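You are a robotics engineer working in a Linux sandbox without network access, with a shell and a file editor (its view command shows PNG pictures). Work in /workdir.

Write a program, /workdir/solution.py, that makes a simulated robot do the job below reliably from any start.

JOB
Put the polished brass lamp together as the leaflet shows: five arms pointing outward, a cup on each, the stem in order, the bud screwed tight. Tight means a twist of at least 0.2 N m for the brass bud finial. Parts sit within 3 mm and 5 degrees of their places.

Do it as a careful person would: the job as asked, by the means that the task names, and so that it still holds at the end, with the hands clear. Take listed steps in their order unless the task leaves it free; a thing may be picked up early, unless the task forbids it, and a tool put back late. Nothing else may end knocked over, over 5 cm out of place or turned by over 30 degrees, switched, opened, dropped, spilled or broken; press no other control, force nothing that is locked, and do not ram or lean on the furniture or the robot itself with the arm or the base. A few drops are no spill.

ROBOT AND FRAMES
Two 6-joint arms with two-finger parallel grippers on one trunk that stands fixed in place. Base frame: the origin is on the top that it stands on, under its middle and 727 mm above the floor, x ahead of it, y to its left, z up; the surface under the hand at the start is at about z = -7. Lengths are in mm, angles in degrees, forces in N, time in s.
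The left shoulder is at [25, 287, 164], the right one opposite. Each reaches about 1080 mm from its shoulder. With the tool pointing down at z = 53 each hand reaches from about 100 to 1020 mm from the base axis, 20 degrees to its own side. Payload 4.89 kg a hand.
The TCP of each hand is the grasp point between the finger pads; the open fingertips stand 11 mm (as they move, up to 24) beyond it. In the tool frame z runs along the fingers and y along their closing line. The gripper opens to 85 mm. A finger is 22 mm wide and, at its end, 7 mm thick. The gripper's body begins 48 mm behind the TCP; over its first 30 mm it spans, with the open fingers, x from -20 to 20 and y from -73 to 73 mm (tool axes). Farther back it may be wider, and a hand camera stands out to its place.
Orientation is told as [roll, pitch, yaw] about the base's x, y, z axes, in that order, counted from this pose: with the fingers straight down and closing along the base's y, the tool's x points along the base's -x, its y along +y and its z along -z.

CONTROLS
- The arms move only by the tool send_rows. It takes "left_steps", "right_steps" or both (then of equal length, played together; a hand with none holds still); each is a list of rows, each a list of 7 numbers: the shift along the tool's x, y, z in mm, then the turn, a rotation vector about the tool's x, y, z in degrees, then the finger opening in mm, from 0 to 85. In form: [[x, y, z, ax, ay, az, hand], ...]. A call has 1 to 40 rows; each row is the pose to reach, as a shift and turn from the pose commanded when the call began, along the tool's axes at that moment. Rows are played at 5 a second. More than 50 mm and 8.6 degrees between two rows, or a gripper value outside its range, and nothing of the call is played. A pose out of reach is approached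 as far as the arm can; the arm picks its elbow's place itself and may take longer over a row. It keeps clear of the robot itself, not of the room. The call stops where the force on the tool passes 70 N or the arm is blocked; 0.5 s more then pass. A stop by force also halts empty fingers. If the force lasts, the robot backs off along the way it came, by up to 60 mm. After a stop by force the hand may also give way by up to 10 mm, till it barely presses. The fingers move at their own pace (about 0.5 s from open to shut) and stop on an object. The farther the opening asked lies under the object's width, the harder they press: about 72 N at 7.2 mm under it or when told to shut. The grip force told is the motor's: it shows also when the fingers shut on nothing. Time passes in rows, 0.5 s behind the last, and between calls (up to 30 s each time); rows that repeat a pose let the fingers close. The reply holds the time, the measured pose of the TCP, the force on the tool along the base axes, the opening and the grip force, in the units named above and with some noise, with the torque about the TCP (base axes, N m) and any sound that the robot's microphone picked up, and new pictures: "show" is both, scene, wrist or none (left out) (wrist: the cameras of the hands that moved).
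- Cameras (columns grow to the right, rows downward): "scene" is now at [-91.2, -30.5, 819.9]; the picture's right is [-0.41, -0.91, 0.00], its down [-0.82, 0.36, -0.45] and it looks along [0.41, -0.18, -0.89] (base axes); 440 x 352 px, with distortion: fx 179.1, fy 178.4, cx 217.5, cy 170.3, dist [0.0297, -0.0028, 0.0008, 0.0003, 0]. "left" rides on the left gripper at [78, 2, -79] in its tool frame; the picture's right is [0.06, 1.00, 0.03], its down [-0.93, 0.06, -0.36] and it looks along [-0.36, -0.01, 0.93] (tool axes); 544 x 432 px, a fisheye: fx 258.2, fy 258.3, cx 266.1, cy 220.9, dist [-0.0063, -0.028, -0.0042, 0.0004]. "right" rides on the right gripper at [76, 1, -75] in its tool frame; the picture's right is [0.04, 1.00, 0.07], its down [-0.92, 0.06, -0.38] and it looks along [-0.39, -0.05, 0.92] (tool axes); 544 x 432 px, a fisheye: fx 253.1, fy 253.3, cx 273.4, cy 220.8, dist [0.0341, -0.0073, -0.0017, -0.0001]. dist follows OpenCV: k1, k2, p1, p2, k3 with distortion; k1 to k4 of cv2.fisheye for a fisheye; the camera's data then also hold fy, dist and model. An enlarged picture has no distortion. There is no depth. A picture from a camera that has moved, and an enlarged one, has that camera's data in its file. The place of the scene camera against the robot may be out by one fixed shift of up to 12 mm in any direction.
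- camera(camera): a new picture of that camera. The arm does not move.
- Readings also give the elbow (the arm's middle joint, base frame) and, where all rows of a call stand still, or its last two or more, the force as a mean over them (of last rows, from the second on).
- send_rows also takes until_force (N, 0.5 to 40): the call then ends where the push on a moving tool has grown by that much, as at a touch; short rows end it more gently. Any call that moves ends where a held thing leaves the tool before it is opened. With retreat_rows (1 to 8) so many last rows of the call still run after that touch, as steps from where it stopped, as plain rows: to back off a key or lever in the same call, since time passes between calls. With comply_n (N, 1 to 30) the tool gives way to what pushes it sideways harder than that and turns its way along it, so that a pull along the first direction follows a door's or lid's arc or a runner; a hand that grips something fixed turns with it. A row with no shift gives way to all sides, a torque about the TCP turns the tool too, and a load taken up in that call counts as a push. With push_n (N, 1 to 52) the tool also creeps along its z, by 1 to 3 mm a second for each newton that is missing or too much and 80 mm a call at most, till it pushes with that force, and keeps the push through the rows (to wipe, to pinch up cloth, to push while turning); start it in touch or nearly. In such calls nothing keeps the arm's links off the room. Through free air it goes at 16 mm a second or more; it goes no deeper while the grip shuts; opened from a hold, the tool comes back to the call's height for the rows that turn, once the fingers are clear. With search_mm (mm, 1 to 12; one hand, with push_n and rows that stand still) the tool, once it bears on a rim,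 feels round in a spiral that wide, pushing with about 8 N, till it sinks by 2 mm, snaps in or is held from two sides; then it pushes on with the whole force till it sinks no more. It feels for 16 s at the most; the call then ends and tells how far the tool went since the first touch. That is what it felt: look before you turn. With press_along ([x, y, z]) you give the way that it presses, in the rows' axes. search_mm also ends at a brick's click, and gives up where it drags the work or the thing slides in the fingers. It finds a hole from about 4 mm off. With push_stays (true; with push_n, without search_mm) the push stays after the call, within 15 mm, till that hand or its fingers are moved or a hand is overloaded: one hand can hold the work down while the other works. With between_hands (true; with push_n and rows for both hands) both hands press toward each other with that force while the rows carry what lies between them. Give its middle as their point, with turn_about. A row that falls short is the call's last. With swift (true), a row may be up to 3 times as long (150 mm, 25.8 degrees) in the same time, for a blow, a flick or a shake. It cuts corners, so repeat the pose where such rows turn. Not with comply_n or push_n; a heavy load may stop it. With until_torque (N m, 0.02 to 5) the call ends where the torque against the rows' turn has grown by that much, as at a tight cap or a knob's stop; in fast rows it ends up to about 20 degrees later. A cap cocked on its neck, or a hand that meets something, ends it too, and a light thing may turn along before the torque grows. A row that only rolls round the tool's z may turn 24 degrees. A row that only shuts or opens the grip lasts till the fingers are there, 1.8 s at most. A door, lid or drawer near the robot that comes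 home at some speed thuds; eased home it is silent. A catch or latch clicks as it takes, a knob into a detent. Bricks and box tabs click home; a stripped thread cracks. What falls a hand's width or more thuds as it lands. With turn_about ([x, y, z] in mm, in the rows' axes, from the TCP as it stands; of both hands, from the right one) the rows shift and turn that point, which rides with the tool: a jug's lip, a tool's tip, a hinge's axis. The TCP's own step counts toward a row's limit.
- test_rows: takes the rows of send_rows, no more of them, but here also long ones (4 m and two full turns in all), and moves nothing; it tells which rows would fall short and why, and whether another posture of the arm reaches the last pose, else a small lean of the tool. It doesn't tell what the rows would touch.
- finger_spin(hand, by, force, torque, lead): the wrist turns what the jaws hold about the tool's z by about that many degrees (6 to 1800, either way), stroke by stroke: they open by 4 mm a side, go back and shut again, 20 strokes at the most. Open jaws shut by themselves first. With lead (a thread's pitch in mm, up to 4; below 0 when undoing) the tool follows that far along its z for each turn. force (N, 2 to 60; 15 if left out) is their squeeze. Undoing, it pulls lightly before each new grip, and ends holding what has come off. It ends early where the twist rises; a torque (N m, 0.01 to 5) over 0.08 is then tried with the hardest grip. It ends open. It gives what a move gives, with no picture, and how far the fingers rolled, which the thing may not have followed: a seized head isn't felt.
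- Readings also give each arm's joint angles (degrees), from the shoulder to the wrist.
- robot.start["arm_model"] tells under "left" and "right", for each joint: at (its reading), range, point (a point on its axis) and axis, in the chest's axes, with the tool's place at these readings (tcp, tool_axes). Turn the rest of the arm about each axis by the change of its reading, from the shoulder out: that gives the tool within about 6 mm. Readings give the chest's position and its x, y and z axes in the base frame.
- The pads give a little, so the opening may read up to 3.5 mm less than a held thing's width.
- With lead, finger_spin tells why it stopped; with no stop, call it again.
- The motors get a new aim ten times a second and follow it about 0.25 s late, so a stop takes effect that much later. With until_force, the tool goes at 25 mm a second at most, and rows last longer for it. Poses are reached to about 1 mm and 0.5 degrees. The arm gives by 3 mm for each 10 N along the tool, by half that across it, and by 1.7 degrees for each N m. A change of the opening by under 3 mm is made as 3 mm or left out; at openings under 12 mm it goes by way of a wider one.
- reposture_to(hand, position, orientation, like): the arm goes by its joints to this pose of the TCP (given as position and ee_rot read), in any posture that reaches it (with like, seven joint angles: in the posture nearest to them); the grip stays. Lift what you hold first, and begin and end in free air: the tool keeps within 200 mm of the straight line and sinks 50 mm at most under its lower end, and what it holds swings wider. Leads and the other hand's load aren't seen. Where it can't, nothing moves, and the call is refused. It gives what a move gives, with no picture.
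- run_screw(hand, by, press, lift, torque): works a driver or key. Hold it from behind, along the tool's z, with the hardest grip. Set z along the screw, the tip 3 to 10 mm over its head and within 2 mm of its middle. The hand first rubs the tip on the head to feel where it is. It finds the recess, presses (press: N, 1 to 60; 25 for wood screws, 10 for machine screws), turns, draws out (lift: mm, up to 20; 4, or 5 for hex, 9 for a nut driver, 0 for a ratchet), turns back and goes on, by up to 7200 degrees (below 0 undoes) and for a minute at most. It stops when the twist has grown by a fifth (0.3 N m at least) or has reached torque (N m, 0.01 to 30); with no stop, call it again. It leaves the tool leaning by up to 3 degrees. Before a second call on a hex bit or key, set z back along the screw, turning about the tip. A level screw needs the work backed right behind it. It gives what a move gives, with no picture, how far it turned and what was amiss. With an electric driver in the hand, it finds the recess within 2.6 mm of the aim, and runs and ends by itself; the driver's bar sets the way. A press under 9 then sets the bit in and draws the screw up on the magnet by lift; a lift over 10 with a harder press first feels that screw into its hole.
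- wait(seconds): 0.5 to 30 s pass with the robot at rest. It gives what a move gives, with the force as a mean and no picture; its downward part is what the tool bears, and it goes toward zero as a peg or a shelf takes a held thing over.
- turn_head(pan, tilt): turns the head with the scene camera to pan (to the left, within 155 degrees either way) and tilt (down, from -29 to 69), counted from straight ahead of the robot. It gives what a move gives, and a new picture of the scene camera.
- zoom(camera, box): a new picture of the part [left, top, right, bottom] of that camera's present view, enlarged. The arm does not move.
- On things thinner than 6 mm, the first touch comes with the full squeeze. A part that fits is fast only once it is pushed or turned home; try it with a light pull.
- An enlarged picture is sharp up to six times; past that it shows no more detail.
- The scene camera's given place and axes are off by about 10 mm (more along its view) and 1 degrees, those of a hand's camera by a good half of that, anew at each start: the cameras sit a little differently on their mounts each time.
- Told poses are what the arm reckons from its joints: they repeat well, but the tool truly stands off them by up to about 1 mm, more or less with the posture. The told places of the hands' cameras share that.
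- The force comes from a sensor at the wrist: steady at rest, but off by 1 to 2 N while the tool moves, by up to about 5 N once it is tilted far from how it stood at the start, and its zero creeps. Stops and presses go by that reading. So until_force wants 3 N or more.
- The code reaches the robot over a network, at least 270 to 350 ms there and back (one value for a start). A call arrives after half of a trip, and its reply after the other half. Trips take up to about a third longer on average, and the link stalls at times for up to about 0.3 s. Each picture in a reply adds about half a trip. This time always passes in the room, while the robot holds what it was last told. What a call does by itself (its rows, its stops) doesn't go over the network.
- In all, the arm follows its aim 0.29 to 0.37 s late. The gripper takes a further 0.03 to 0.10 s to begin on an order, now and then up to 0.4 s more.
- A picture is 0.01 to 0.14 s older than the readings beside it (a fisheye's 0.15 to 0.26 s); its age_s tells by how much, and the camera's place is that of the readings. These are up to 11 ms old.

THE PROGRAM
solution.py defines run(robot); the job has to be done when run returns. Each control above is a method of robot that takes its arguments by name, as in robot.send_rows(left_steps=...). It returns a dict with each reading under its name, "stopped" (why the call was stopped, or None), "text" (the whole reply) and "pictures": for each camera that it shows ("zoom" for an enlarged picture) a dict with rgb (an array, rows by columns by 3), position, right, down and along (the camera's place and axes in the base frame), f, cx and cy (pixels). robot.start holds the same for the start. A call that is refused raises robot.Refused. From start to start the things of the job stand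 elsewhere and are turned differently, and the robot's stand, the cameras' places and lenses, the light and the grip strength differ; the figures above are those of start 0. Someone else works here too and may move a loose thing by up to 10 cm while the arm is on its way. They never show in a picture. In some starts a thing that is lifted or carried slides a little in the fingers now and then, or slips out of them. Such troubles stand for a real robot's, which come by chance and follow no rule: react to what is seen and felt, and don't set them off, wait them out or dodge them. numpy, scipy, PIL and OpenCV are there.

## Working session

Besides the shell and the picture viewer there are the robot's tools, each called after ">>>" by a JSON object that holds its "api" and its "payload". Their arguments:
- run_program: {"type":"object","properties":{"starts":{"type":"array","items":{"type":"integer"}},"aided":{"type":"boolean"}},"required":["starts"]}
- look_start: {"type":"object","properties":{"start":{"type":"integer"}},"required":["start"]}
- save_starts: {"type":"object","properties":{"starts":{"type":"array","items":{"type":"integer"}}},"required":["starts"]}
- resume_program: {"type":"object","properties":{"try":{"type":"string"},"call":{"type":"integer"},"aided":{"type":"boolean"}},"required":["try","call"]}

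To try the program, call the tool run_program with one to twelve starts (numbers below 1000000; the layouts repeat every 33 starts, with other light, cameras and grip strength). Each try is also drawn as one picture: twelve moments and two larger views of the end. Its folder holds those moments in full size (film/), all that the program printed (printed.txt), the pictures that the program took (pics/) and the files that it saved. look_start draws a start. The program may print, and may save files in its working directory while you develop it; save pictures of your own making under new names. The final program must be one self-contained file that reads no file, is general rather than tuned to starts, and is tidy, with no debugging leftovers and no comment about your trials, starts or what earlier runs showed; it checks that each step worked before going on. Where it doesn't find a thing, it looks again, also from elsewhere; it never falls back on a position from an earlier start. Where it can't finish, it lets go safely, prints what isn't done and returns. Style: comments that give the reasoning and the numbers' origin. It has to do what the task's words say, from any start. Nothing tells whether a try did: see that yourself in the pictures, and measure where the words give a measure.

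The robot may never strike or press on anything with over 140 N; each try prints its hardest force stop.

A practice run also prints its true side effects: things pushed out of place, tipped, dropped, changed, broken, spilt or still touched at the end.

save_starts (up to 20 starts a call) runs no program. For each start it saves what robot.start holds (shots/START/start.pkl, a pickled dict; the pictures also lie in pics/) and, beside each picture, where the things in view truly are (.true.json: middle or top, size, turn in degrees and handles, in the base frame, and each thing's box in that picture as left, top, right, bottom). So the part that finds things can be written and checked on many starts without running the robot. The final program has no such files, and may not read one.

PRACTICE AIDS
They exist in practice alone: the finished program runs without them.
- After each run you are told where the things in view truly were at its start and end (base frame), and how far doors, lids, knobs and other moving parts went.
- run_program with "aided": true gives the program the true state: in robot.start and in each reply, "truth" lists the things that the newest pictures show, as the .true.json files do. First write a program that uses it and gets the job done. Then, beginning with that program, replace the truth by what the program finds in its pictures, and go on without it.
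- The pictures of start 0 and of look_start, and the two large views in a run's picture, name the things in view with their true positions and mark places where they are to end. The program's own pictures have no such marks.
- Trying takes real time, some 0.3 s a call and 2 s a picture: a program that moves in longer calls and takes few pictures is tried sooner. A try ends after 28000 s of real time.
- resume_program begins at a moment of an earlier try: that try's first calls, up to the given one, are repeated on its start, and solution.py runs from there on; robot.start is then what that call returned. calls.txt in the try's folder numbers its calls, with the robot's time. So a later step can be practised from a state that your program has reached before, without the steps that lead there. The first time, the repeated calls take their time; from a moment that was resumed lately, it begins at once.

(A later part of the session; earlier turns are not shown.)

```bash
cd /workdir && ls src dev && wc -l src/* && cat build.sh && cat src/00_head.py src/10_shapes.py
```

```text
dev:
aid.py
base0.py
e1.py
e2.py
e3.py
e4.py
e5.py
e6.py
e7.py
e8.py
e9.py
lamp.py
logs.py
m1.py
m2.py
mock.py
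ortho.py
side.py
side2.py
t1.py
t10.py
t11.py
t12.py
t13.py
t14.py
t15.py
t16.py
t17.py
t18.py
t19.py
t2.py
t3.py
t4.py
t5.py
t6.py
t7.py
t8.py
t9.py
util.py
wire.py

src:
00_head.py
10_shapes.py
20_vision.py
30_body.py
40_rig.py
50_find.py
60_work.py
   90 src/00_head.py
  224 src/10_shapes.py
  204 src/20_vision.py
   98 src/30_body.py
  365 src/40_rig.py
  279 src/50_find.py
  367 src/60_work.py
 1627 total
cd /workdir; cat src/*.py > dev/lamp.py; cat dev/lamp.py $@ > solution.py
"""Puts the brass branch lamp together as its leaflet shows."""
import collections
import contextlib
import itertools
from functools import cached_property, lru_cache

import cv2
import numpy as np
from scipy import ndimage
from scipy.spatial.distance import cdist
from scipy.spatial.transform import Rotation

# ----------------------------------------------------------------------------
# Geometry. Poses are 4 x 4 matrices in the base frame; mm and degrees.
# ----------------------------------------------------------------------------

EX, EY, UP = np.eye(3)
HANDS = ("left", "right")
DOWN = np.diag([-1.0, 1.0, -1.0])  # the tool's axes at roll = pitch = yaw = 0


def norm(v):
    return np.sqrt(np.einsum("...i,...i", v, v))


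def unit(v):
    v = np.asarray(v, float)
    return v / np.maximum(norm(v), 1e-9)[..., None]


def rot(vector):
    return Rotation.from_rotvec(np.array(vector, float), degrees=True).as_matrix()


def rotvec(matrix):
    return Rotation.from_matrix(matrix).as_rotvec(degrees=True)


def pose(position=(0, 0, 0), axes=np.eye(3)):
    """One pose, or a stack of them if either argument is a stack."""
    position = np.asarray(position, float)
    T = np.zeros(np.broadcast_shapes(position.shape[:-1], axes.shape[:-2]) + (4, 4))
    T[..., :3, :3], T[..., :3, 3], T[..., 3, 3] = axes, position, 1
    return T


def apply(T, points):
    return np.asarray(points, float) @ T[:3, :3].T + T[:3, 3]


def into(T, points):
    """The points as seen from the frame T."""
    return (np.asarray(points, float) - T[:3, 3]) @ T[:3, :3]


def axes_along(z, x=None):
    """Axes with the given z, and with x as near to the given one as can be."""
    z = unit(z)
    if x is None:
        x = EX if abs(z[0]) < 0.9 else EY
    y = unit(np.cross(z, x))
    return np.stack([np.cross(y, z), y, z], -1)


def angle(a, b):
    return np.degrees(np.arccos(np.clip(np.sum(unit(a) * unit(b), -1), -1, 1)))


def heading(v):
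    return np.degrees(np.arctan2(v[..., 1], v[..., 0]))


def grid(xs, ys, z=0.0):
    x, y = np.meshgrid(xs, ys, indexing="ij")
    return np.stack([x, y, np.full(x.shape, float(z))], -1)


def box_distance(points, low, high):
    """Signed distance from an axis-aligned box."""
    d = np.maximum(np.asarray(low) - points, points - np.asarray(high))
    return norm(np.maximum(d, 0)) + np.minimum(d.max(-1), 0)


def segment_distance(points, a, b):
    a, b = np.asarray(a, float), np.asarray(b, float)
    t = np.clip((points - a) @ (b - a) / ((b - a) @ (b - a)), 0, 1)
    return norm(points - a - t[..., None] * (b - a))


inv = np.linalg.inv

# ----------------------------------------------------------------------------
# The lamp's parts. Each shape tells its signed distance (for clearance and for
# what hides what) and the edges that a camera at `eye` would see of it.
# ----------------------------------------------------------------------------


def along_line(a, b, spacing):
    """Evenly spaced edge samples from a to b, as rows of point and tangent."""
    n = max(1, round(norm(b - a) / spacing))
    t = (np.arange(n)[:, None] + 0.5) / n
    return np.hstack([a + t * (b - a), np.tile(unit(b - a), (n, 1))])


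class Turned:
    """A solid of revolution about z, from its section as (radius, height)."""

    CELL = 0.2     # mm; resolution of the distance table
    CREASE = 42    # polished brass shows no line where the section bends less

    def __init__(self, section, spacing=2.0, at=(0, 0, 0)):
        self.section, self.spacing, self.at = np.array(section, float), spacing, np.array(at, float)
        step = unit(np.roll(self.section, -1, 0) - self.section)
        self.normals = np.c_[step[:, 1], -step[:, 0]]
        self.sharp = angle(step, np.roll(step, 1, 0)) > self.CREASE
        counts = [max(16, round(2 * np.pi * r / spacing)) if r else 0 for r, _ in self.section]
        self.corner = np.repeat(np.arange(len(counts)), counts)
        turn = np.concatenate([np.linspace(0, 2 * np.pi, n, endpoint=False) for n in counts])
        (r, z), c, s = self.section[self.corner].T, np.cos(turn), np.sin(turn)
        self.outward = np.c_[c, s]
        self.rings = np.c_[r * c, r * s, z, -s, c, 0 * z]
        self.low = np.array([0, self.section[:, 1].min() - 20])
        self.high = self.section.max(0) + 20
        lines = np.vstack([along_line(*np.insert(pair, 1, 0, 1), 8)[:, :3] for pair in zip(self.section, self.section[1:])])
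        self.skin = np.vstack([self.rings[::4, :3], lines]) + self.at

    @cached_property
    def table(self):
        solid = np.zeros(np.ceil((self.high - self.low) / self.CELL).astype(int)[::-1] + 1, np.uint8)
        cv2.fillPoly(solid, [np.round((self.section - self.low) / self.CELL).astype(np.int32)], 1)
        depth = np.maximum(ndimage.distance_transform_edt(solid) - 1, 0)
        return (ndimage.distance_transform_edt(1 - solid) - depth) * self.CELL

    def distance(self, points):
        p = points - self.at
        r, z = np.hypot(p[..., 0], p[..., 1]), p[..., 2]
        rc, zc = np.minimum(r, self.high[0]), np.clip(z, self.low[1], self.high[1])
        near = self.table[((zc - self.low[1]) / self.CELL + 0.5).astype(int), (rc / self.CELL + 0.5).astype(int)]
        far = np.hypot(np.maximum(r - self.high[0] + 20, 0),
                       np.maximum(np.maximum(self.low[1] - z, z - self.high[1]) + 20, 0))
        return np.where(far > 20, np.maximum(near, far), near)

    def edges(self, eye):
        eye = eye - self.at
        (r, z), (nr, nz) = self.section.T, self.normals.T
        offset = nz * (eye[2] - z) - nr * r   # a face is seen where offset + nr * reach > 0
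        reach = self.outward @ eye[:2]
        after, before = (offset[i] + nr[i] * reach > 0 for i in (self.corner, self.corner - 1))
        rows = [self.rings[(after != before) | (after & self.sharp[self.corner])]]
        rho = np.hypot(eye[0], eye[1])
        for i in np.flatnonzero(np.abs(offset[:-1]) < np.abs(nr[:-1]) * rho):
            for side in (1, -1):   # the two lines where a cone turns away from the eye
                turn = np.arctan2(eye[1], eye[0]) + side * np.arccos(-offset[i] / (nr[i] * rho))
                ends = [np.array([r[k] * np.cos(turn), r[k] * np.sin(turn), z[k]]) for k in (i, i + 1)]
                rows.append(along_line(*ends, self.spacing))
        return np.vstack(rows) + np.r_[self.at, 0, 0, 0]


class Block:
    def __init__(self, low, high):
        self.low, self.high = np.array(low, float), np.array(high, float)
        self.skin = np.array(list(itertools.product(*zip(self.low, self.high))))

    @cached_property
    def lines(self):
        return np.vstack([along_line(a, b, 2.0) for a, b in itertools.combinations(self.skin, 2)
                          if np.count_nonzero(a - b) == 1])

    def distance(self, points):
        return box_distance(points, self.low, self.high)

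    def edges(self, eye):
        return self.lines


class Tube:
    def __init__(self, a, b, radius):
        self.a, self.b, self.radius = np.array(a, float), np.array(b, float), radius
        self.line = along_line(self.a, self.b, 2.5)
        self.skin = np.vstack([end + radius * side * np.eye(3) for end in (self.a, self.b) for side in (1, -1)])

    def distance(self, points):
        return segment_distance(points, self.a, self.b) - self.radius

    def edges(self, eye):
        side = np.r_[self.radius * unit(np.cross(self.b - self.a, eye - self.a)), 0, 0, 0]
        return np.vstack([self.line + side, self.line - side])


class Outline:
    """A closed line on a face, such as the mouth of a socket."""

    def __init__(self, corners, spacing):
        self.lines = np.vstack([along_line(a, b, spacing) for a, b in zip(corners, np.roll(corners, -1, 0))])

    def edges(self, eye):
        return self.lines


class Shape:
    """A part: its solids, the lines on them, and a ball (centre, radius) round it."""

    def __init__(self, name, solids, outlines=()):
        self.name, self.solids, self.outlines = name, solids, list(outlines)
        self.skin = np.vstack([s.skin for s in solids])
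        self.centre = (self.skin.min(0) + self.skin.max(0)) / 2
        if len(solids) == 1 and isinstance(solids[0], Turned):
            self.centre[:2] = 0
        self.height, self.radius = self.skin[:, 2].max(), norm(self.skin - self.centre).max()
        self.march = 0.7 + min(1.8 * self.radius, 110) * np.linspace(0, 1, 32) ** 1.7

    def distance(self, points):
        return np.min([s.distance(points) for s in self.solids], 0)

    @lru_cache(256)
    def edges(self, eye):
        """Points and tangents of the edges that the part itself doesn't hide."""
        eye = np.array(eye)
        rows = np.vstack([s.edges(eye) for s in self.solids + self.outlines])
        rays = rows[:, None, :3] + self.march[:, None] * unit(eye - rows[:, :3])[:, None]
        rows = rows[self.distance(rays).min(1) > -0.3]
        # Rings seen edge on fall on one line, which must count only once.
        seen_at = unit(rows[:, :3] - eye) * norm(self.centre - eye)
        rows = rows[np.sort(np.unique((seen_at / 1.3).round(), axis=0, return_index=True)[1])]
        return rows[:, :3], rows[:, 3:]


def turned_part(name, section):
    return Shape(name, [Turned(section)])


# Sections measured on enlarged side views. Each part's origin is the middle of
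# the face that it stands on in the finished lamp.
BORE = 4.6
BELL = turned_part("bell", [(BORE, 0), (20, 0), (20, 9), (15.5, 13), (10.8, 22.5), (13, 26), (BORE, 26)])
BALL = turned_part("ball", [(BORE, 0), (11, 0), (16, 4), (19, 10), (19, 18), (16, 24), (11, 28), (BORE, 28)])
COLUMN = turned_part("column", [(BORE, 0), (15, 0), (15, 8), (10, 11), (10, 22), (13, 26), (10, 30), (10, 41),
                                (15, 44), (15, 52), (BORE, 52)])
BOWL = turned_part("bowl", [(BORE, 0), (17, 0), (17, 3), (32, 6.3), (44, 16), (47, 18), (44, 18), (32, 9),
                            (11, 5.5), (10, 8), (10, 34), (BORE, 34)])
COLLAR = turned_part("collar", [(BORE, 0), (11, 0), (16, 3), (16, 13), (11, 16), (BORE, 16)])
BUD = turned_part("bud", [(0, 16), (4.2, 16), (4.2, 0), (14, 0), (14, 12.3), (7.8, 16), (8.2, 20.5), (14, 28),
                          (15, 35), (11.3, 45), (5.5, 55.5), (0, 64.3)])
CUP = turned_part("cup", [(0, 10), (4, 10), (4, 0), (10.8, 0), (10.5, 3), (7.6, 5), (7.6, 10), (16.5, 13),
                          (19.4, 16), (20, 26), (18, 26), (16, 18), (0, 18)])

# The foot: a hub with five square sockets, and the rod with its threaded tip.
HUB_TOP, ROD_TOP, SOCKET_RING, SOCKET = 98.0, 266.6, 30.0, 8.5
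MOUTHS = [Outline(apply(pose(axes=rot(72 * k * UP)) @ pose((SOCKET_RING, 0, HUB_TOP)),
                        SOCKET / 2 * np.array([(1, 1, 0), (-1, 1, 0), (-1, -1, 0), (1, -1, 0)])), 1.5)
          for k in range(5)]
FOOT = Shape("foot", [Turned(
    [(0, 0), (68, 0), (68, 5.8), (60, 9), (58, 14), (44, 20), (30, 30), (18, 42), (15, 52), (21, 58), (15, 66),
     (22, 76), (43, 76), (43, HUB_TOP), (3.9, HUB_TOP), (3.9, ROD_TOP - 0.9), (3, ROD_TOP), (0, ROD_TOP)], 3.0)], MOUTHS)
PLAIN_FOOT = Shape("foot", FOOT.solids)
SOCKETS = Shape("sockets", [Tube(HUB_TOP * UP, ROD_TOP * UP, 3.9)], MOUTHS)   # all that shows how the foot is turned

# One of the lamp's five arms, called a branch here to tell it from the robot's:
# a square peg under a block, a bent tube, and a plate with a pin for the cup.
# Its origin is the root of the peg, and x points outward.
PEG, PIN, PIN_LENGTH = 17.0, np.array([74.4, 0, 19.6]), 8.9
BENDS = [(12.7, 0, 11.4), (24.1, 0, 8.4), (34.5, 0, -6.7), (48.2, 0, -14.5), (63.7, 0, -10.8), (74.4, 0, 2.3),
         (74.4, 0, 15.6)]
BRANCH = Shape("arm", [
    Block((-4, -4, -PEG), (4, 4, 0)), Block((-4.5, -5.5, 0), (12.9, 5.5, 20.7)),
    Turned([(0, -4.2), (8, -4.2), (8.55, -3.95), (8.8, -3.4), (8.8, -0.8), (8.55, -0.25), (8, 0), (4.2, 0),
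            (3.6, 0.25), (3.4, 0.8), (3.4, 7.2), (2.2, PIN_LENGTH), (0, PIN_LENGTH)], 1.5, PIN),
    *(Tube(a, b, 3.85) for a, b in zip(BENDS, BENDS[1:]))])


class Balls:
    """A solid made of balls, given as rows of centre and radius."""

    def __init__(self, rows):
        self.rows = rows
        self.skin = np.vstack([rows[:, :3] + rows[:, 3:], rows[:, :3] - rows[:, 3:]])

    def distance(self, points):
        gaps = cdist(points.reshape(-1, 3), self.rows[:, :3]) - self.rows[:, 3]
        return gaps.min(1).reshape(points.shape[:-1])


class Thing:
    """A shape at a pose. `margin` is how far out that pose may be."""

    def __init__(self, shape, T=np.eye(4), margin=0.0):
        self.shape, self.T, self.margin = shape, T, margin

    @property
    def centre(self):
        return apply(self.T, self.shape.centre)

    @property
    def axis(self):
        return self.T[:3, 2]

    def distance(self, points):
        return self.shape.distance(into(self.T, points)) - self.margin

    def hides(self, eye, points):
        """Which of the points it keeps from the eye: each ray walks on by its distance from it."""
        ray, length = unit(points - eye), norm(points - eye)
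        middle = ray @ (self.centre - eye)
        half = np.sqrt(np.maximum((self.shape.radius + self.margin) ** 2 - norm(self.centre - eye) ** 2
                                  + middle ** 2, 0))
        gone, end = np.maximum(middle - half, 0), np.minimum(middle + half, length - 1.5)
        hidden, walking = np.zeros(len(points), bool), np.flatnonzero(gone < end)
        for _ in range(24):
            if len(walking):
                free = self.distance(eye + gone[walking, None] * ray[walking])
                hidden[walking] = free < 0.1
                gone[walking] += np.maximum(free, 1)
                walking = walking[~hidden[walking] & (gone[walking] < end[walking])]
        return hidden
```

```bash
cd /workdir && cat src/20_vision.py src/30_body.py
```

```text
# ----------------------------------------------------------------------------
# Seeing. Polished brass mirrors the mat and the room, so its colour says
# little; parts are known by their edges, and placed by fitting their shapes.
# ----------------------------------------------------------------------------


def sample(image, uv):
    """Bilinear look-up of an image at an (n, m, 2) array of pixels."""
    return cv2.remap(image, uv.astype(np.float32), None, cv2.INTER_LINEAR)


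class View:
    """A picture with its camera. `mount` corrects the camera's told place."""

    BINS = 12   # edge directions that the coarse search tells apart

    def __init__(self, picture, mount=np.eye(4), blockers=()):
        self.picture, self.rgb = picture, picture["rgb"]
        self.told = pose(picture["position"], axes_along(picture["along"], picture["right"]))
        self.T = self.told @ mount
        self.size = np.array(self.rgb.shape[1::-1])
        self.focal = np.array([picture["f"], picture.get("fy", picture["f"])])
        self.middle = np.array([picture["cx"], picture["cy"]])
        self.blockers = list(blockers)   # the things that may stand before what is looked for

    @property
    def eye(self):
        return self.T[:3, 3]

    def pixels(self, p):
        """Pixels of points in the camera's own frame, after OpenCV's lens models."""
        model = self.picture.get("model")
        if model == "fisheye":
            r = np.hypot(p[..., 0], p[..., 1]) + 1e-9
            t = np.arctan2(r, p[..., 2])
            bent = t * np.polyval([*self.picture["dist"][::-1], 1], t * t)
            xy = p[..., :2] * np.where(t < 1.0, bent / r, 99)[..., None]   # black beyond 1 rad
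        else:
            xy = p[..., :2] / np.maximum(p[..., 2:], 1e-3)
            if model:
                k1, k2 = self.picture["dist"][:2]   # the other terms are under a pixel
                r2 = np.minimum(np.sum(xy * xy, -1, keepdims=True), 4)
                xy = xy * (1 + k1 * r2 + k2 * r2 * r2)
        return xy * self.focal + self.middle

    def project(self, points):
        return self.pixels(into(self.T, points))

    def within(self, uv, border=3):
        return np.all((uv > border) & (uv < self.size - 1 - border), -1)

    def sees(self, points, border=3):
        seen = self.within(self.project(points), border)
        for thing in self.blockers:
            seen[seen] = ~thing.hides(self.eye, points[seen])
        return seen

    def scale(self, point):
        """Pixels to the millimetre at a point."""
        p = into(self.T, point)
        return self.focal[0] / max(norm(p) if self.picture.get("model") == "fisheye" else p[2], 1)

    @cached_property
    def channels(self):
        """Log brightness and two log colour ratios: a shadow changes only the first."""
        r, g, b = np.log(cv2.GaussianBlur(self.rgb.astype(np.float32), (0, 0), 0.8) + 16).transpose(2, 0, 1)
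        return np.dstack([(r + g + b) / 3, 1.5 * (r - g), 1.5 * (g - b)])

    @cached_property
    def slopes(self):
        """The channels' slopes along columns and rows."""
        return [cv2.Sobel(self.channels, cv2.CV_32F, *d, scale=1 / 8) for d in ((1, 0), (0, 1))]

    @cached_property
    def gradient(self):
        """The slopes in units of the picture's grain."""
        gx, gy = self.slopes
        grain = max(np.median(np.sqrt((gx * gx + gy * gy).sum(-1))[::4, ::4]), 0.003)
        return gx / grain, gy / grain

    def shrunk(self, point, scale):
        """This view with no more than so many pixels to the millimetre at a point."""
        size = np.round(self.size * min(scale / self.scale(point), 1)).astype(int)
        (f, fy), (cx, cy) = self.focal * size / self.size, (self.middle + 0.5) * size / self.size - 0.5
        rgb = cv2.resize(self.rgb, tuple(size), interpolation=cv2.INTER_AREA)
        return View({**self.picture, "rgb": rgb, "f": f, "fy": fy, "cx": cx, "cy": cy}, inv(self.told) @ self.T)

    @cached_property
    def evidence(self):
        """For each direction of the normal, a map of how near (within 3 pixels) a clear edge runs."""
        gx, gy = self.slopes
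        xx, xy, yy = (gx * gx).sum(-1), (gx * gy).sum(-1), (gy * gy).sum(-1)
        turn, strength = 0.5 * np.arctan2(2 * xy, xx - yy), np.sqrt(np.hypot(2 * xy, xx - yy))
        here, across = np.dstack(np.meshgrid(*map(np.arange, self.size))), np.dstack([np.cos(turn), np.sin(turn)])
        crest = strength >= np.maximum(sample(strength, here + across), sample(strength, here - across))
        clear = crest * strength ** 2 / (strength ** 2 + 0.025 ** 2)   # wood grain stays under 0.01 a pixel
        maps = []
        for k in range(self.BINS):
            edge = clear * (np.cos(2 * (turn - np.pi * k / self.BINS)) > 0.8)
            spread = [share * cv2.dilate(edge, cv2.getStructuringElement(cv2.MORPH_ELLIPSE, (size, size)))
                      for size, share in ((1, 1), (3, 0.9), (5, 0.55), (7, 0.2))]
            maps.append(np.max(spread, 0))
        return np.array(maps)

    def edges_of(self, shape, T):
        """The shape's edge points in view (in its own frame), their pixels and image normals."""
        local, tangents = shape.edges(tuple(into(T, self.eye).round()))
        points = apply(T, local)
        uv = self.project(points)
        seen = self.sees(points)
        d = self.project(points + 0.1 * tangents @ T[:3, :3].T) - uv
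        seen &= norm(d) > 0.02 * self.scale(T[:3, 3])   # not seen end on
        d = unit(d[seen])
        return local[seen], uv[seen], np.c_[d[:, 1], -d[:, 0]]

    def part_in_view(self, shape, T):
        """How much of the shape's outline is neither hidden nor outside the picture."""
        return self.sees(apply(T, shape.edges(tuple(into(T, self.eye).round()))[0])).mean()

    def nearest_edges(self, uv, normals, reach, length):
        """For each pixel the offset along its normal to a like-directed edge, and its clarity (0 to 1)."""
        steps = np.arange(-int(reach) - 2, int(reach) + 3)
        at = uv[:, None] + steps[:, None] * normals[:, None]
        side = length / 4 * np.c_[normals[:, 1], -normals[:, 0]][:, None]
        gx, gy = (sum(sample(g, at + k * side) for k in range(-2, 3)) / 5 for g in self.gradient)
        nx, ny = normals.T[:, :, None, None]
        strength = np.maximum(norm(gx * nx + gy * ny) - 1.5 * norm(gx * ny - gy * nx), 0)
        a, b, c = strength[:, :-2], strength[:, 1:-1], strength[:, 2:]
        clarity = b * b / (b * b + 2.5) * ((b >= a) & (b > c))
        best = np.argmax(clarity * b ** 0.3 * np.exp(-(steps[1:-1] / reach) ** 2), 1)
        a, b, c, clarity = (x[np.arange(len(uv)), best] for x in (a, b, c, clarity))
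        return steps[best + 1] + np.clip(0.5 * (c - a) / np.maximum(2 * b - a - c, 1e-6), -1, 1), clarity


def nudge(T, step, centre=np.zeros(3)):
    """T shifted by step[:3] and turned by step[3:] about `centre`, all in its own axes."""
    return T @ pose(centre + step[:3], rot(step[3:])) @ pose(-centre)


def edge_equations(view, shape, T, reach):
    """Linear equations that pull a shape's edges onto the picture's, looking `reach` mm either way.

    Gives the slopes for a nudge of the part and for one of the camera, the offsets
    (all in mm at the part), and each edge point's support between 0 and 1.
    """
    local, uv, normals = view.edges_of(shape, T)
    if not len(uv):
        return np.zeros((0, 6)), np.zeros((0, 6)), np.zeros(0), np.zeros(0)
    seen_from = inv(view.T) @ T
    p = apply(seen_from, local)
    slope = np.stack([np.sum((view.pixels(p + 0.01 * e) - uv) * normals, -1) for e in np.eye(3)], -1) / 0.01
    scale = np.median(norm(slope))
    reach = max(reach * scale, 1.5)
    offset, clarity = view.nearest_edges(uv, normals, reach, np.clip(2 * scale, 4, 10))
    support = clarity * np.maximum(1 - (offset / (1.2 * reach)) ** 2, 0) ** 2
    slope /= scale
    own = slope @ seen_from[:3, :3]
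    return (np.c_[own, np.radians(np.cross(local - shape.centre, own))],
            -np.c_[slope, np.radians(np.cross(p, slope))], offset / scale, support)


def solve(slopes, offsets, weights, stiffness, slack=0):
    """Weighted least squares, with springs that hold each unknown to `slack`."""
    return np.linalg.solve(slopes.T @ (slopes * weights[:, None]) + np.diag(stiffness),
                           slopes.T @ (offsets * weights) + stiffness * slack)


def fit(shape, T, views, reaches, doubt, axes=np.eye(3)):
    """Refines a pose. `doubt` is how far it may be out: mm along, degrees about the given axes.

    Gives the pose and the support of each edge point.
    """
    stiffness, gone = 1 / np.maximum(doubt, 1e-4) ** 2, np.zeros(6)
    for reach in reaches:
        slopes, _, offsets, support = map(np.concatenate, zip(*(edge_equations(v, shape, T, reach) for v in views)))
        to_own = np.kron(np.eye(2), T[:3, :3].T @ axes)
        # Neighbouring edge points err together, so each counts as good to `reach` only.
        step = solve(slopes @ to_own, offsets, support / reach ** 2, stiffness, -gone)
        T, gone = nudge(T, to_own @ step, shape.centre), gone + step
    return T, support


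def sweep(view, shape, poses, shifts):
    """Slides a shape's edges over a coarse view. Gives each pose's best (score, shifted pose), the best first."""
    results = []
    for T in poses:
        local, uv, normals = (x[::1 + len(x) // 140] for x in view.edges_of(shape, T))
        if len(uv) < 15:
            continue
        bins = np.round(np.arctan2(normals[:, 1], normals[:, 0]) / np.pi * view.BINS).astype(int) % view.BINS
        rates = view.project(apply(T, local)[:, None] + np.eye(3)) - uv[:, None]   # pixels to the millimetre
        u, v = (np.clip(uv[:, k, None] + 0.5 + rates[..., k] @ shifts.T, 0, view.size[k] - 1).astype(int)
                for k in (0, 1))
        scores = view.evidence[bins[:, None], v, u].sum(0) / (len(uv) + 10)   # few points prove little
        results.append((scores.max(), pose(shifts[scores.argmax()]) @ T))
    return sorted(results, key=lambda result: -result[0])


def disc(radius, step):
    """Level shifts up to a radius."""
    along = np.arange(-(radius // step), radius // step + 1) * step
    shifts = grid(along, along).reshape(-1, 3)
    return shifts[norm(shifts) <= radius]

# ----------------------------------------------------------------------------
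# The robot's body. Lengths are those of robot.start["arm_model"] for the right
# arm; the left one is its mirror image. Girths are taken from pictures.
# ----------------------------------------------------------------------------

SHOULDER = np.array([60.0, -420.0, 164.1])
UPPER_ARM, FOREARM, SIDE_STEP, WRIST, TOOL_LENGTH = 425.0, 392.0, 134.0, 100.0, 242.0
MIRROR = {"right": np.eye(4), "left": np.diag([1.0, -1, 1, 1])}
# The joints' ranges, less a reserve, and short of the stretched elbow and the aligned wrist.
JOINT_LOW, JOINT_HIGH = np.array([[-165, -90, 14, -61, 16, -170], [165, 107, 160, 268, 164, 170]], float)


def balls(a, b, radius):
    """A row of overlapping balls from a to b."""
    count = int(np.ceil(norm(np.subtract(b, a)) / (0.9 * radius))) + 1
    return np.c_[np.linspace(a, b, count), np.full(count, float(radius))]


def both_sides(rows):
    return np.vstack([rows, rows * (1, -1, 1, 1)])


# Balls round each link in its own frame, with 10 mm to spare on the arm and 2 mm on the hand.
LINKS = [np.vstack([balls((0, 0, -20), (0, 0, 0), 70), balls((0, 50, 0), (0, 158, 0), 72)]),
         np.vstack([balls((0, 138, 70), (0, 138, 370), 62), balls((0, 27, 425), (0, 147, 425), 70)]),
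         np.vstack([balls((0, 7, 70), (0, 7, 340), 50), balls((0, -13, 392), (0, 90, 392), 52)]),
         balls((-10, 0, 0), (60, 0, 0), 52),
         np.vstack([balls((0, 0, -262), (0, 0, -160), 50), balls((0, 0, -135), (0, 0, -115), 43),
                    balls((0, -20, -86), (0, 20, -86), 26),                                     # palm
                    balls((48, 0, -112), (60, 0, -106), 17), balls((72, 0, -97), (88, 0, -95), 23),   # camera
                    both_sides(balls((-41, 8, -93), (-41, 8, -108), 17))])]                     # cable box


def fingertip(opening):
    """How far the fingertips stand beyond the TCP: they swing on links 57 mm long."""
    return np.sqrt(57.0 ** 2 - (opening / 2 - 5) ** 2) - 32.5


def finger_balls(opening):
    y, z = opening / 2, fingertip(opening)
    across = [(11, y + dy, z, 0) for dy in (0, 7.5)]                                 # the tip's corners
    across += [(7.5, y + 3.8, z - dz, 3.8) for dz in np.linspace(3.8, 34, 6)]        # pad
    across += [(3, y + 9.5, z - 11, 5.5), (3, y + 11, z - 21, 6.5), (5, y + 14, z - 33, 8),   # its back
               (6, y + 22, z - 49, 11), (13, y + 7.5, z - 45, 7.5)]                  # knuckles
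    across += [(12, y + 7.5 + t * (5.7 - y), z - 45 - t * (z + 32.5), 9) for t in (0.25, 0.5, 0.75)]
    across += [(4, y + 25 + t * (35 - y), z - 51 - t * (z + 29), 13) for t in (0.33, 0.67, 1)]
    return both_sides(np.array([(x, y, z, r) for half, y, z, r in across
                                for x in np.linspace(-half, half, 2 if half < 7 else 3)]))


def link_frames(side, q):
    """The frames of the five LINKS for joint angles q (..., 6); the last is the tool's."""
    def turn(axis, by, at=(0, 0, 0)):
        return pose(at, rot(np.multiply.outer(by.ravel(), axis)).reshape(by.shape + (3, 3)))

    q = np.moveaxis(q, -1, 0)
    frames = [turn(UP, q[0], SHOULDER)]
    for joint in (turn(EY, q[1]), turn(EY, q[2], UPPER_ARM * UP), turn(EY, -q[3], (0, SIDE_STEP, FOREARM)),
                  turn(EX, 90 - q[4], WRIST * EX) @ pose(axes=DOWN) @ turn(UP, q[5], TOOL_LENGTH * UP)):
        frames.append(frames[-1] @ joint)
    frames = [MIRROR[side] @ frame for frame in frames]
    return frames[:-1] + [frames[-1] @ MIRROR[side]]


def joints_for(side, T):
    """Joint angles for tool poses, with the elbow up as at the start; NaN where out of reach."""
    T = MIRROR[side] @ T @ MIRROR[side]
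    along = T[..., :3, 2]
    wrist = T[..., :3, 3] - TOOL_LENGTH * along - SHOULDER
    ahead = np.sqrt(np.maximum(wrist[..., 0] ** 2 + wrist[..., 1] ** 2 - SIDE_STEP ** 2, 0))
    pan = np.arctan2(wrist[..., 1], wrist[..., 0]) - np.arctan2(SIDE_STEP, ahead)
    forward = np.stack([np.cos(pan), np.sin(pan), 0 * pan], -1)
    sideways = np.einsum("...i,...ij", np.cross(UP, forward), T[..., :3, :3])   # in the tool's axes
    pitch = np.arctan2(-np.sum(along * forward, -1), -along[..., 2])
    x, z = ahead - WRIST * np.cos(pitch), wrist[..., 2] + WRIST * np.sin(pitch)
    elbow = np.arccos(np.clip((x * x + z * z - UPPER_ARM ** 2 - FOREARM ** 2) / (2 * UPPER_ARM * FOREARM), -1, 1))
    lift = np.arctan2(x, z) - np.arctan2(FOREARM * np.sin(elbow), UPPER_ARM + FOREARM * np.cos(elbow))
    q = np.degrees(np.stack([(pan + np.pi) % (2 * np.pi) - np.pi, lift, elbow, lift + elbow - pitch,
                             np.arccos(np.clip(sideways[..., 2], -1, 1)),
                             np.arctan2(sideways[..., 0], sideways[..., 1])], -1))
    # With the wrist nearly over the shoulder, the first joint would whip round.
    reached = np.all((q >= JOINT_LOW) & (q <= JOINT_HIGH), -1) & (ahead > 60)
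    return np.where(reached[..., None], q, np.nan)


def carried(frames, rows):
    """Balls that ride on a frame, or on each of a stack of frames."""
    centres = rows[:, :3] @ np.swapaxes(frames[..., :3, :3], -1, -2) + frames[..., None, :3, 3]
    return np.concatenate([centres, np.broadcast_to(rows[:, 3:], centres.shape[:-1] + (1,))], -1)


# What stands fixed in the base frame: the arms' pedestals and the scene camera's mast.
TRUNK = Thing(Shape("trunk", [Tube((0, 0, 0), (0, 0, 45), 50), Block((-115, -35, 70), (78, 35, 110)),
                              Tube((0, 0, 100), (-105, 0, 550), 28), Tube((-105, 0, 550), (-160, 0, 800), 36),
                              Tube((-170, 0, 840), (-110, 0, 830), 85)]), margin=8)
PEDESTAL = Shape("pedestal", [Turned([(0, -15), (78, -15), (78, 25), (64, 40), (64, 150), (0, 150)], 8)])
PEDESTALS = {side: Thing(PEDESTAL, pose(apply(MIRROR[side], SHOULDER * (1, 1, 0))), 3) for side in HANDS}
```

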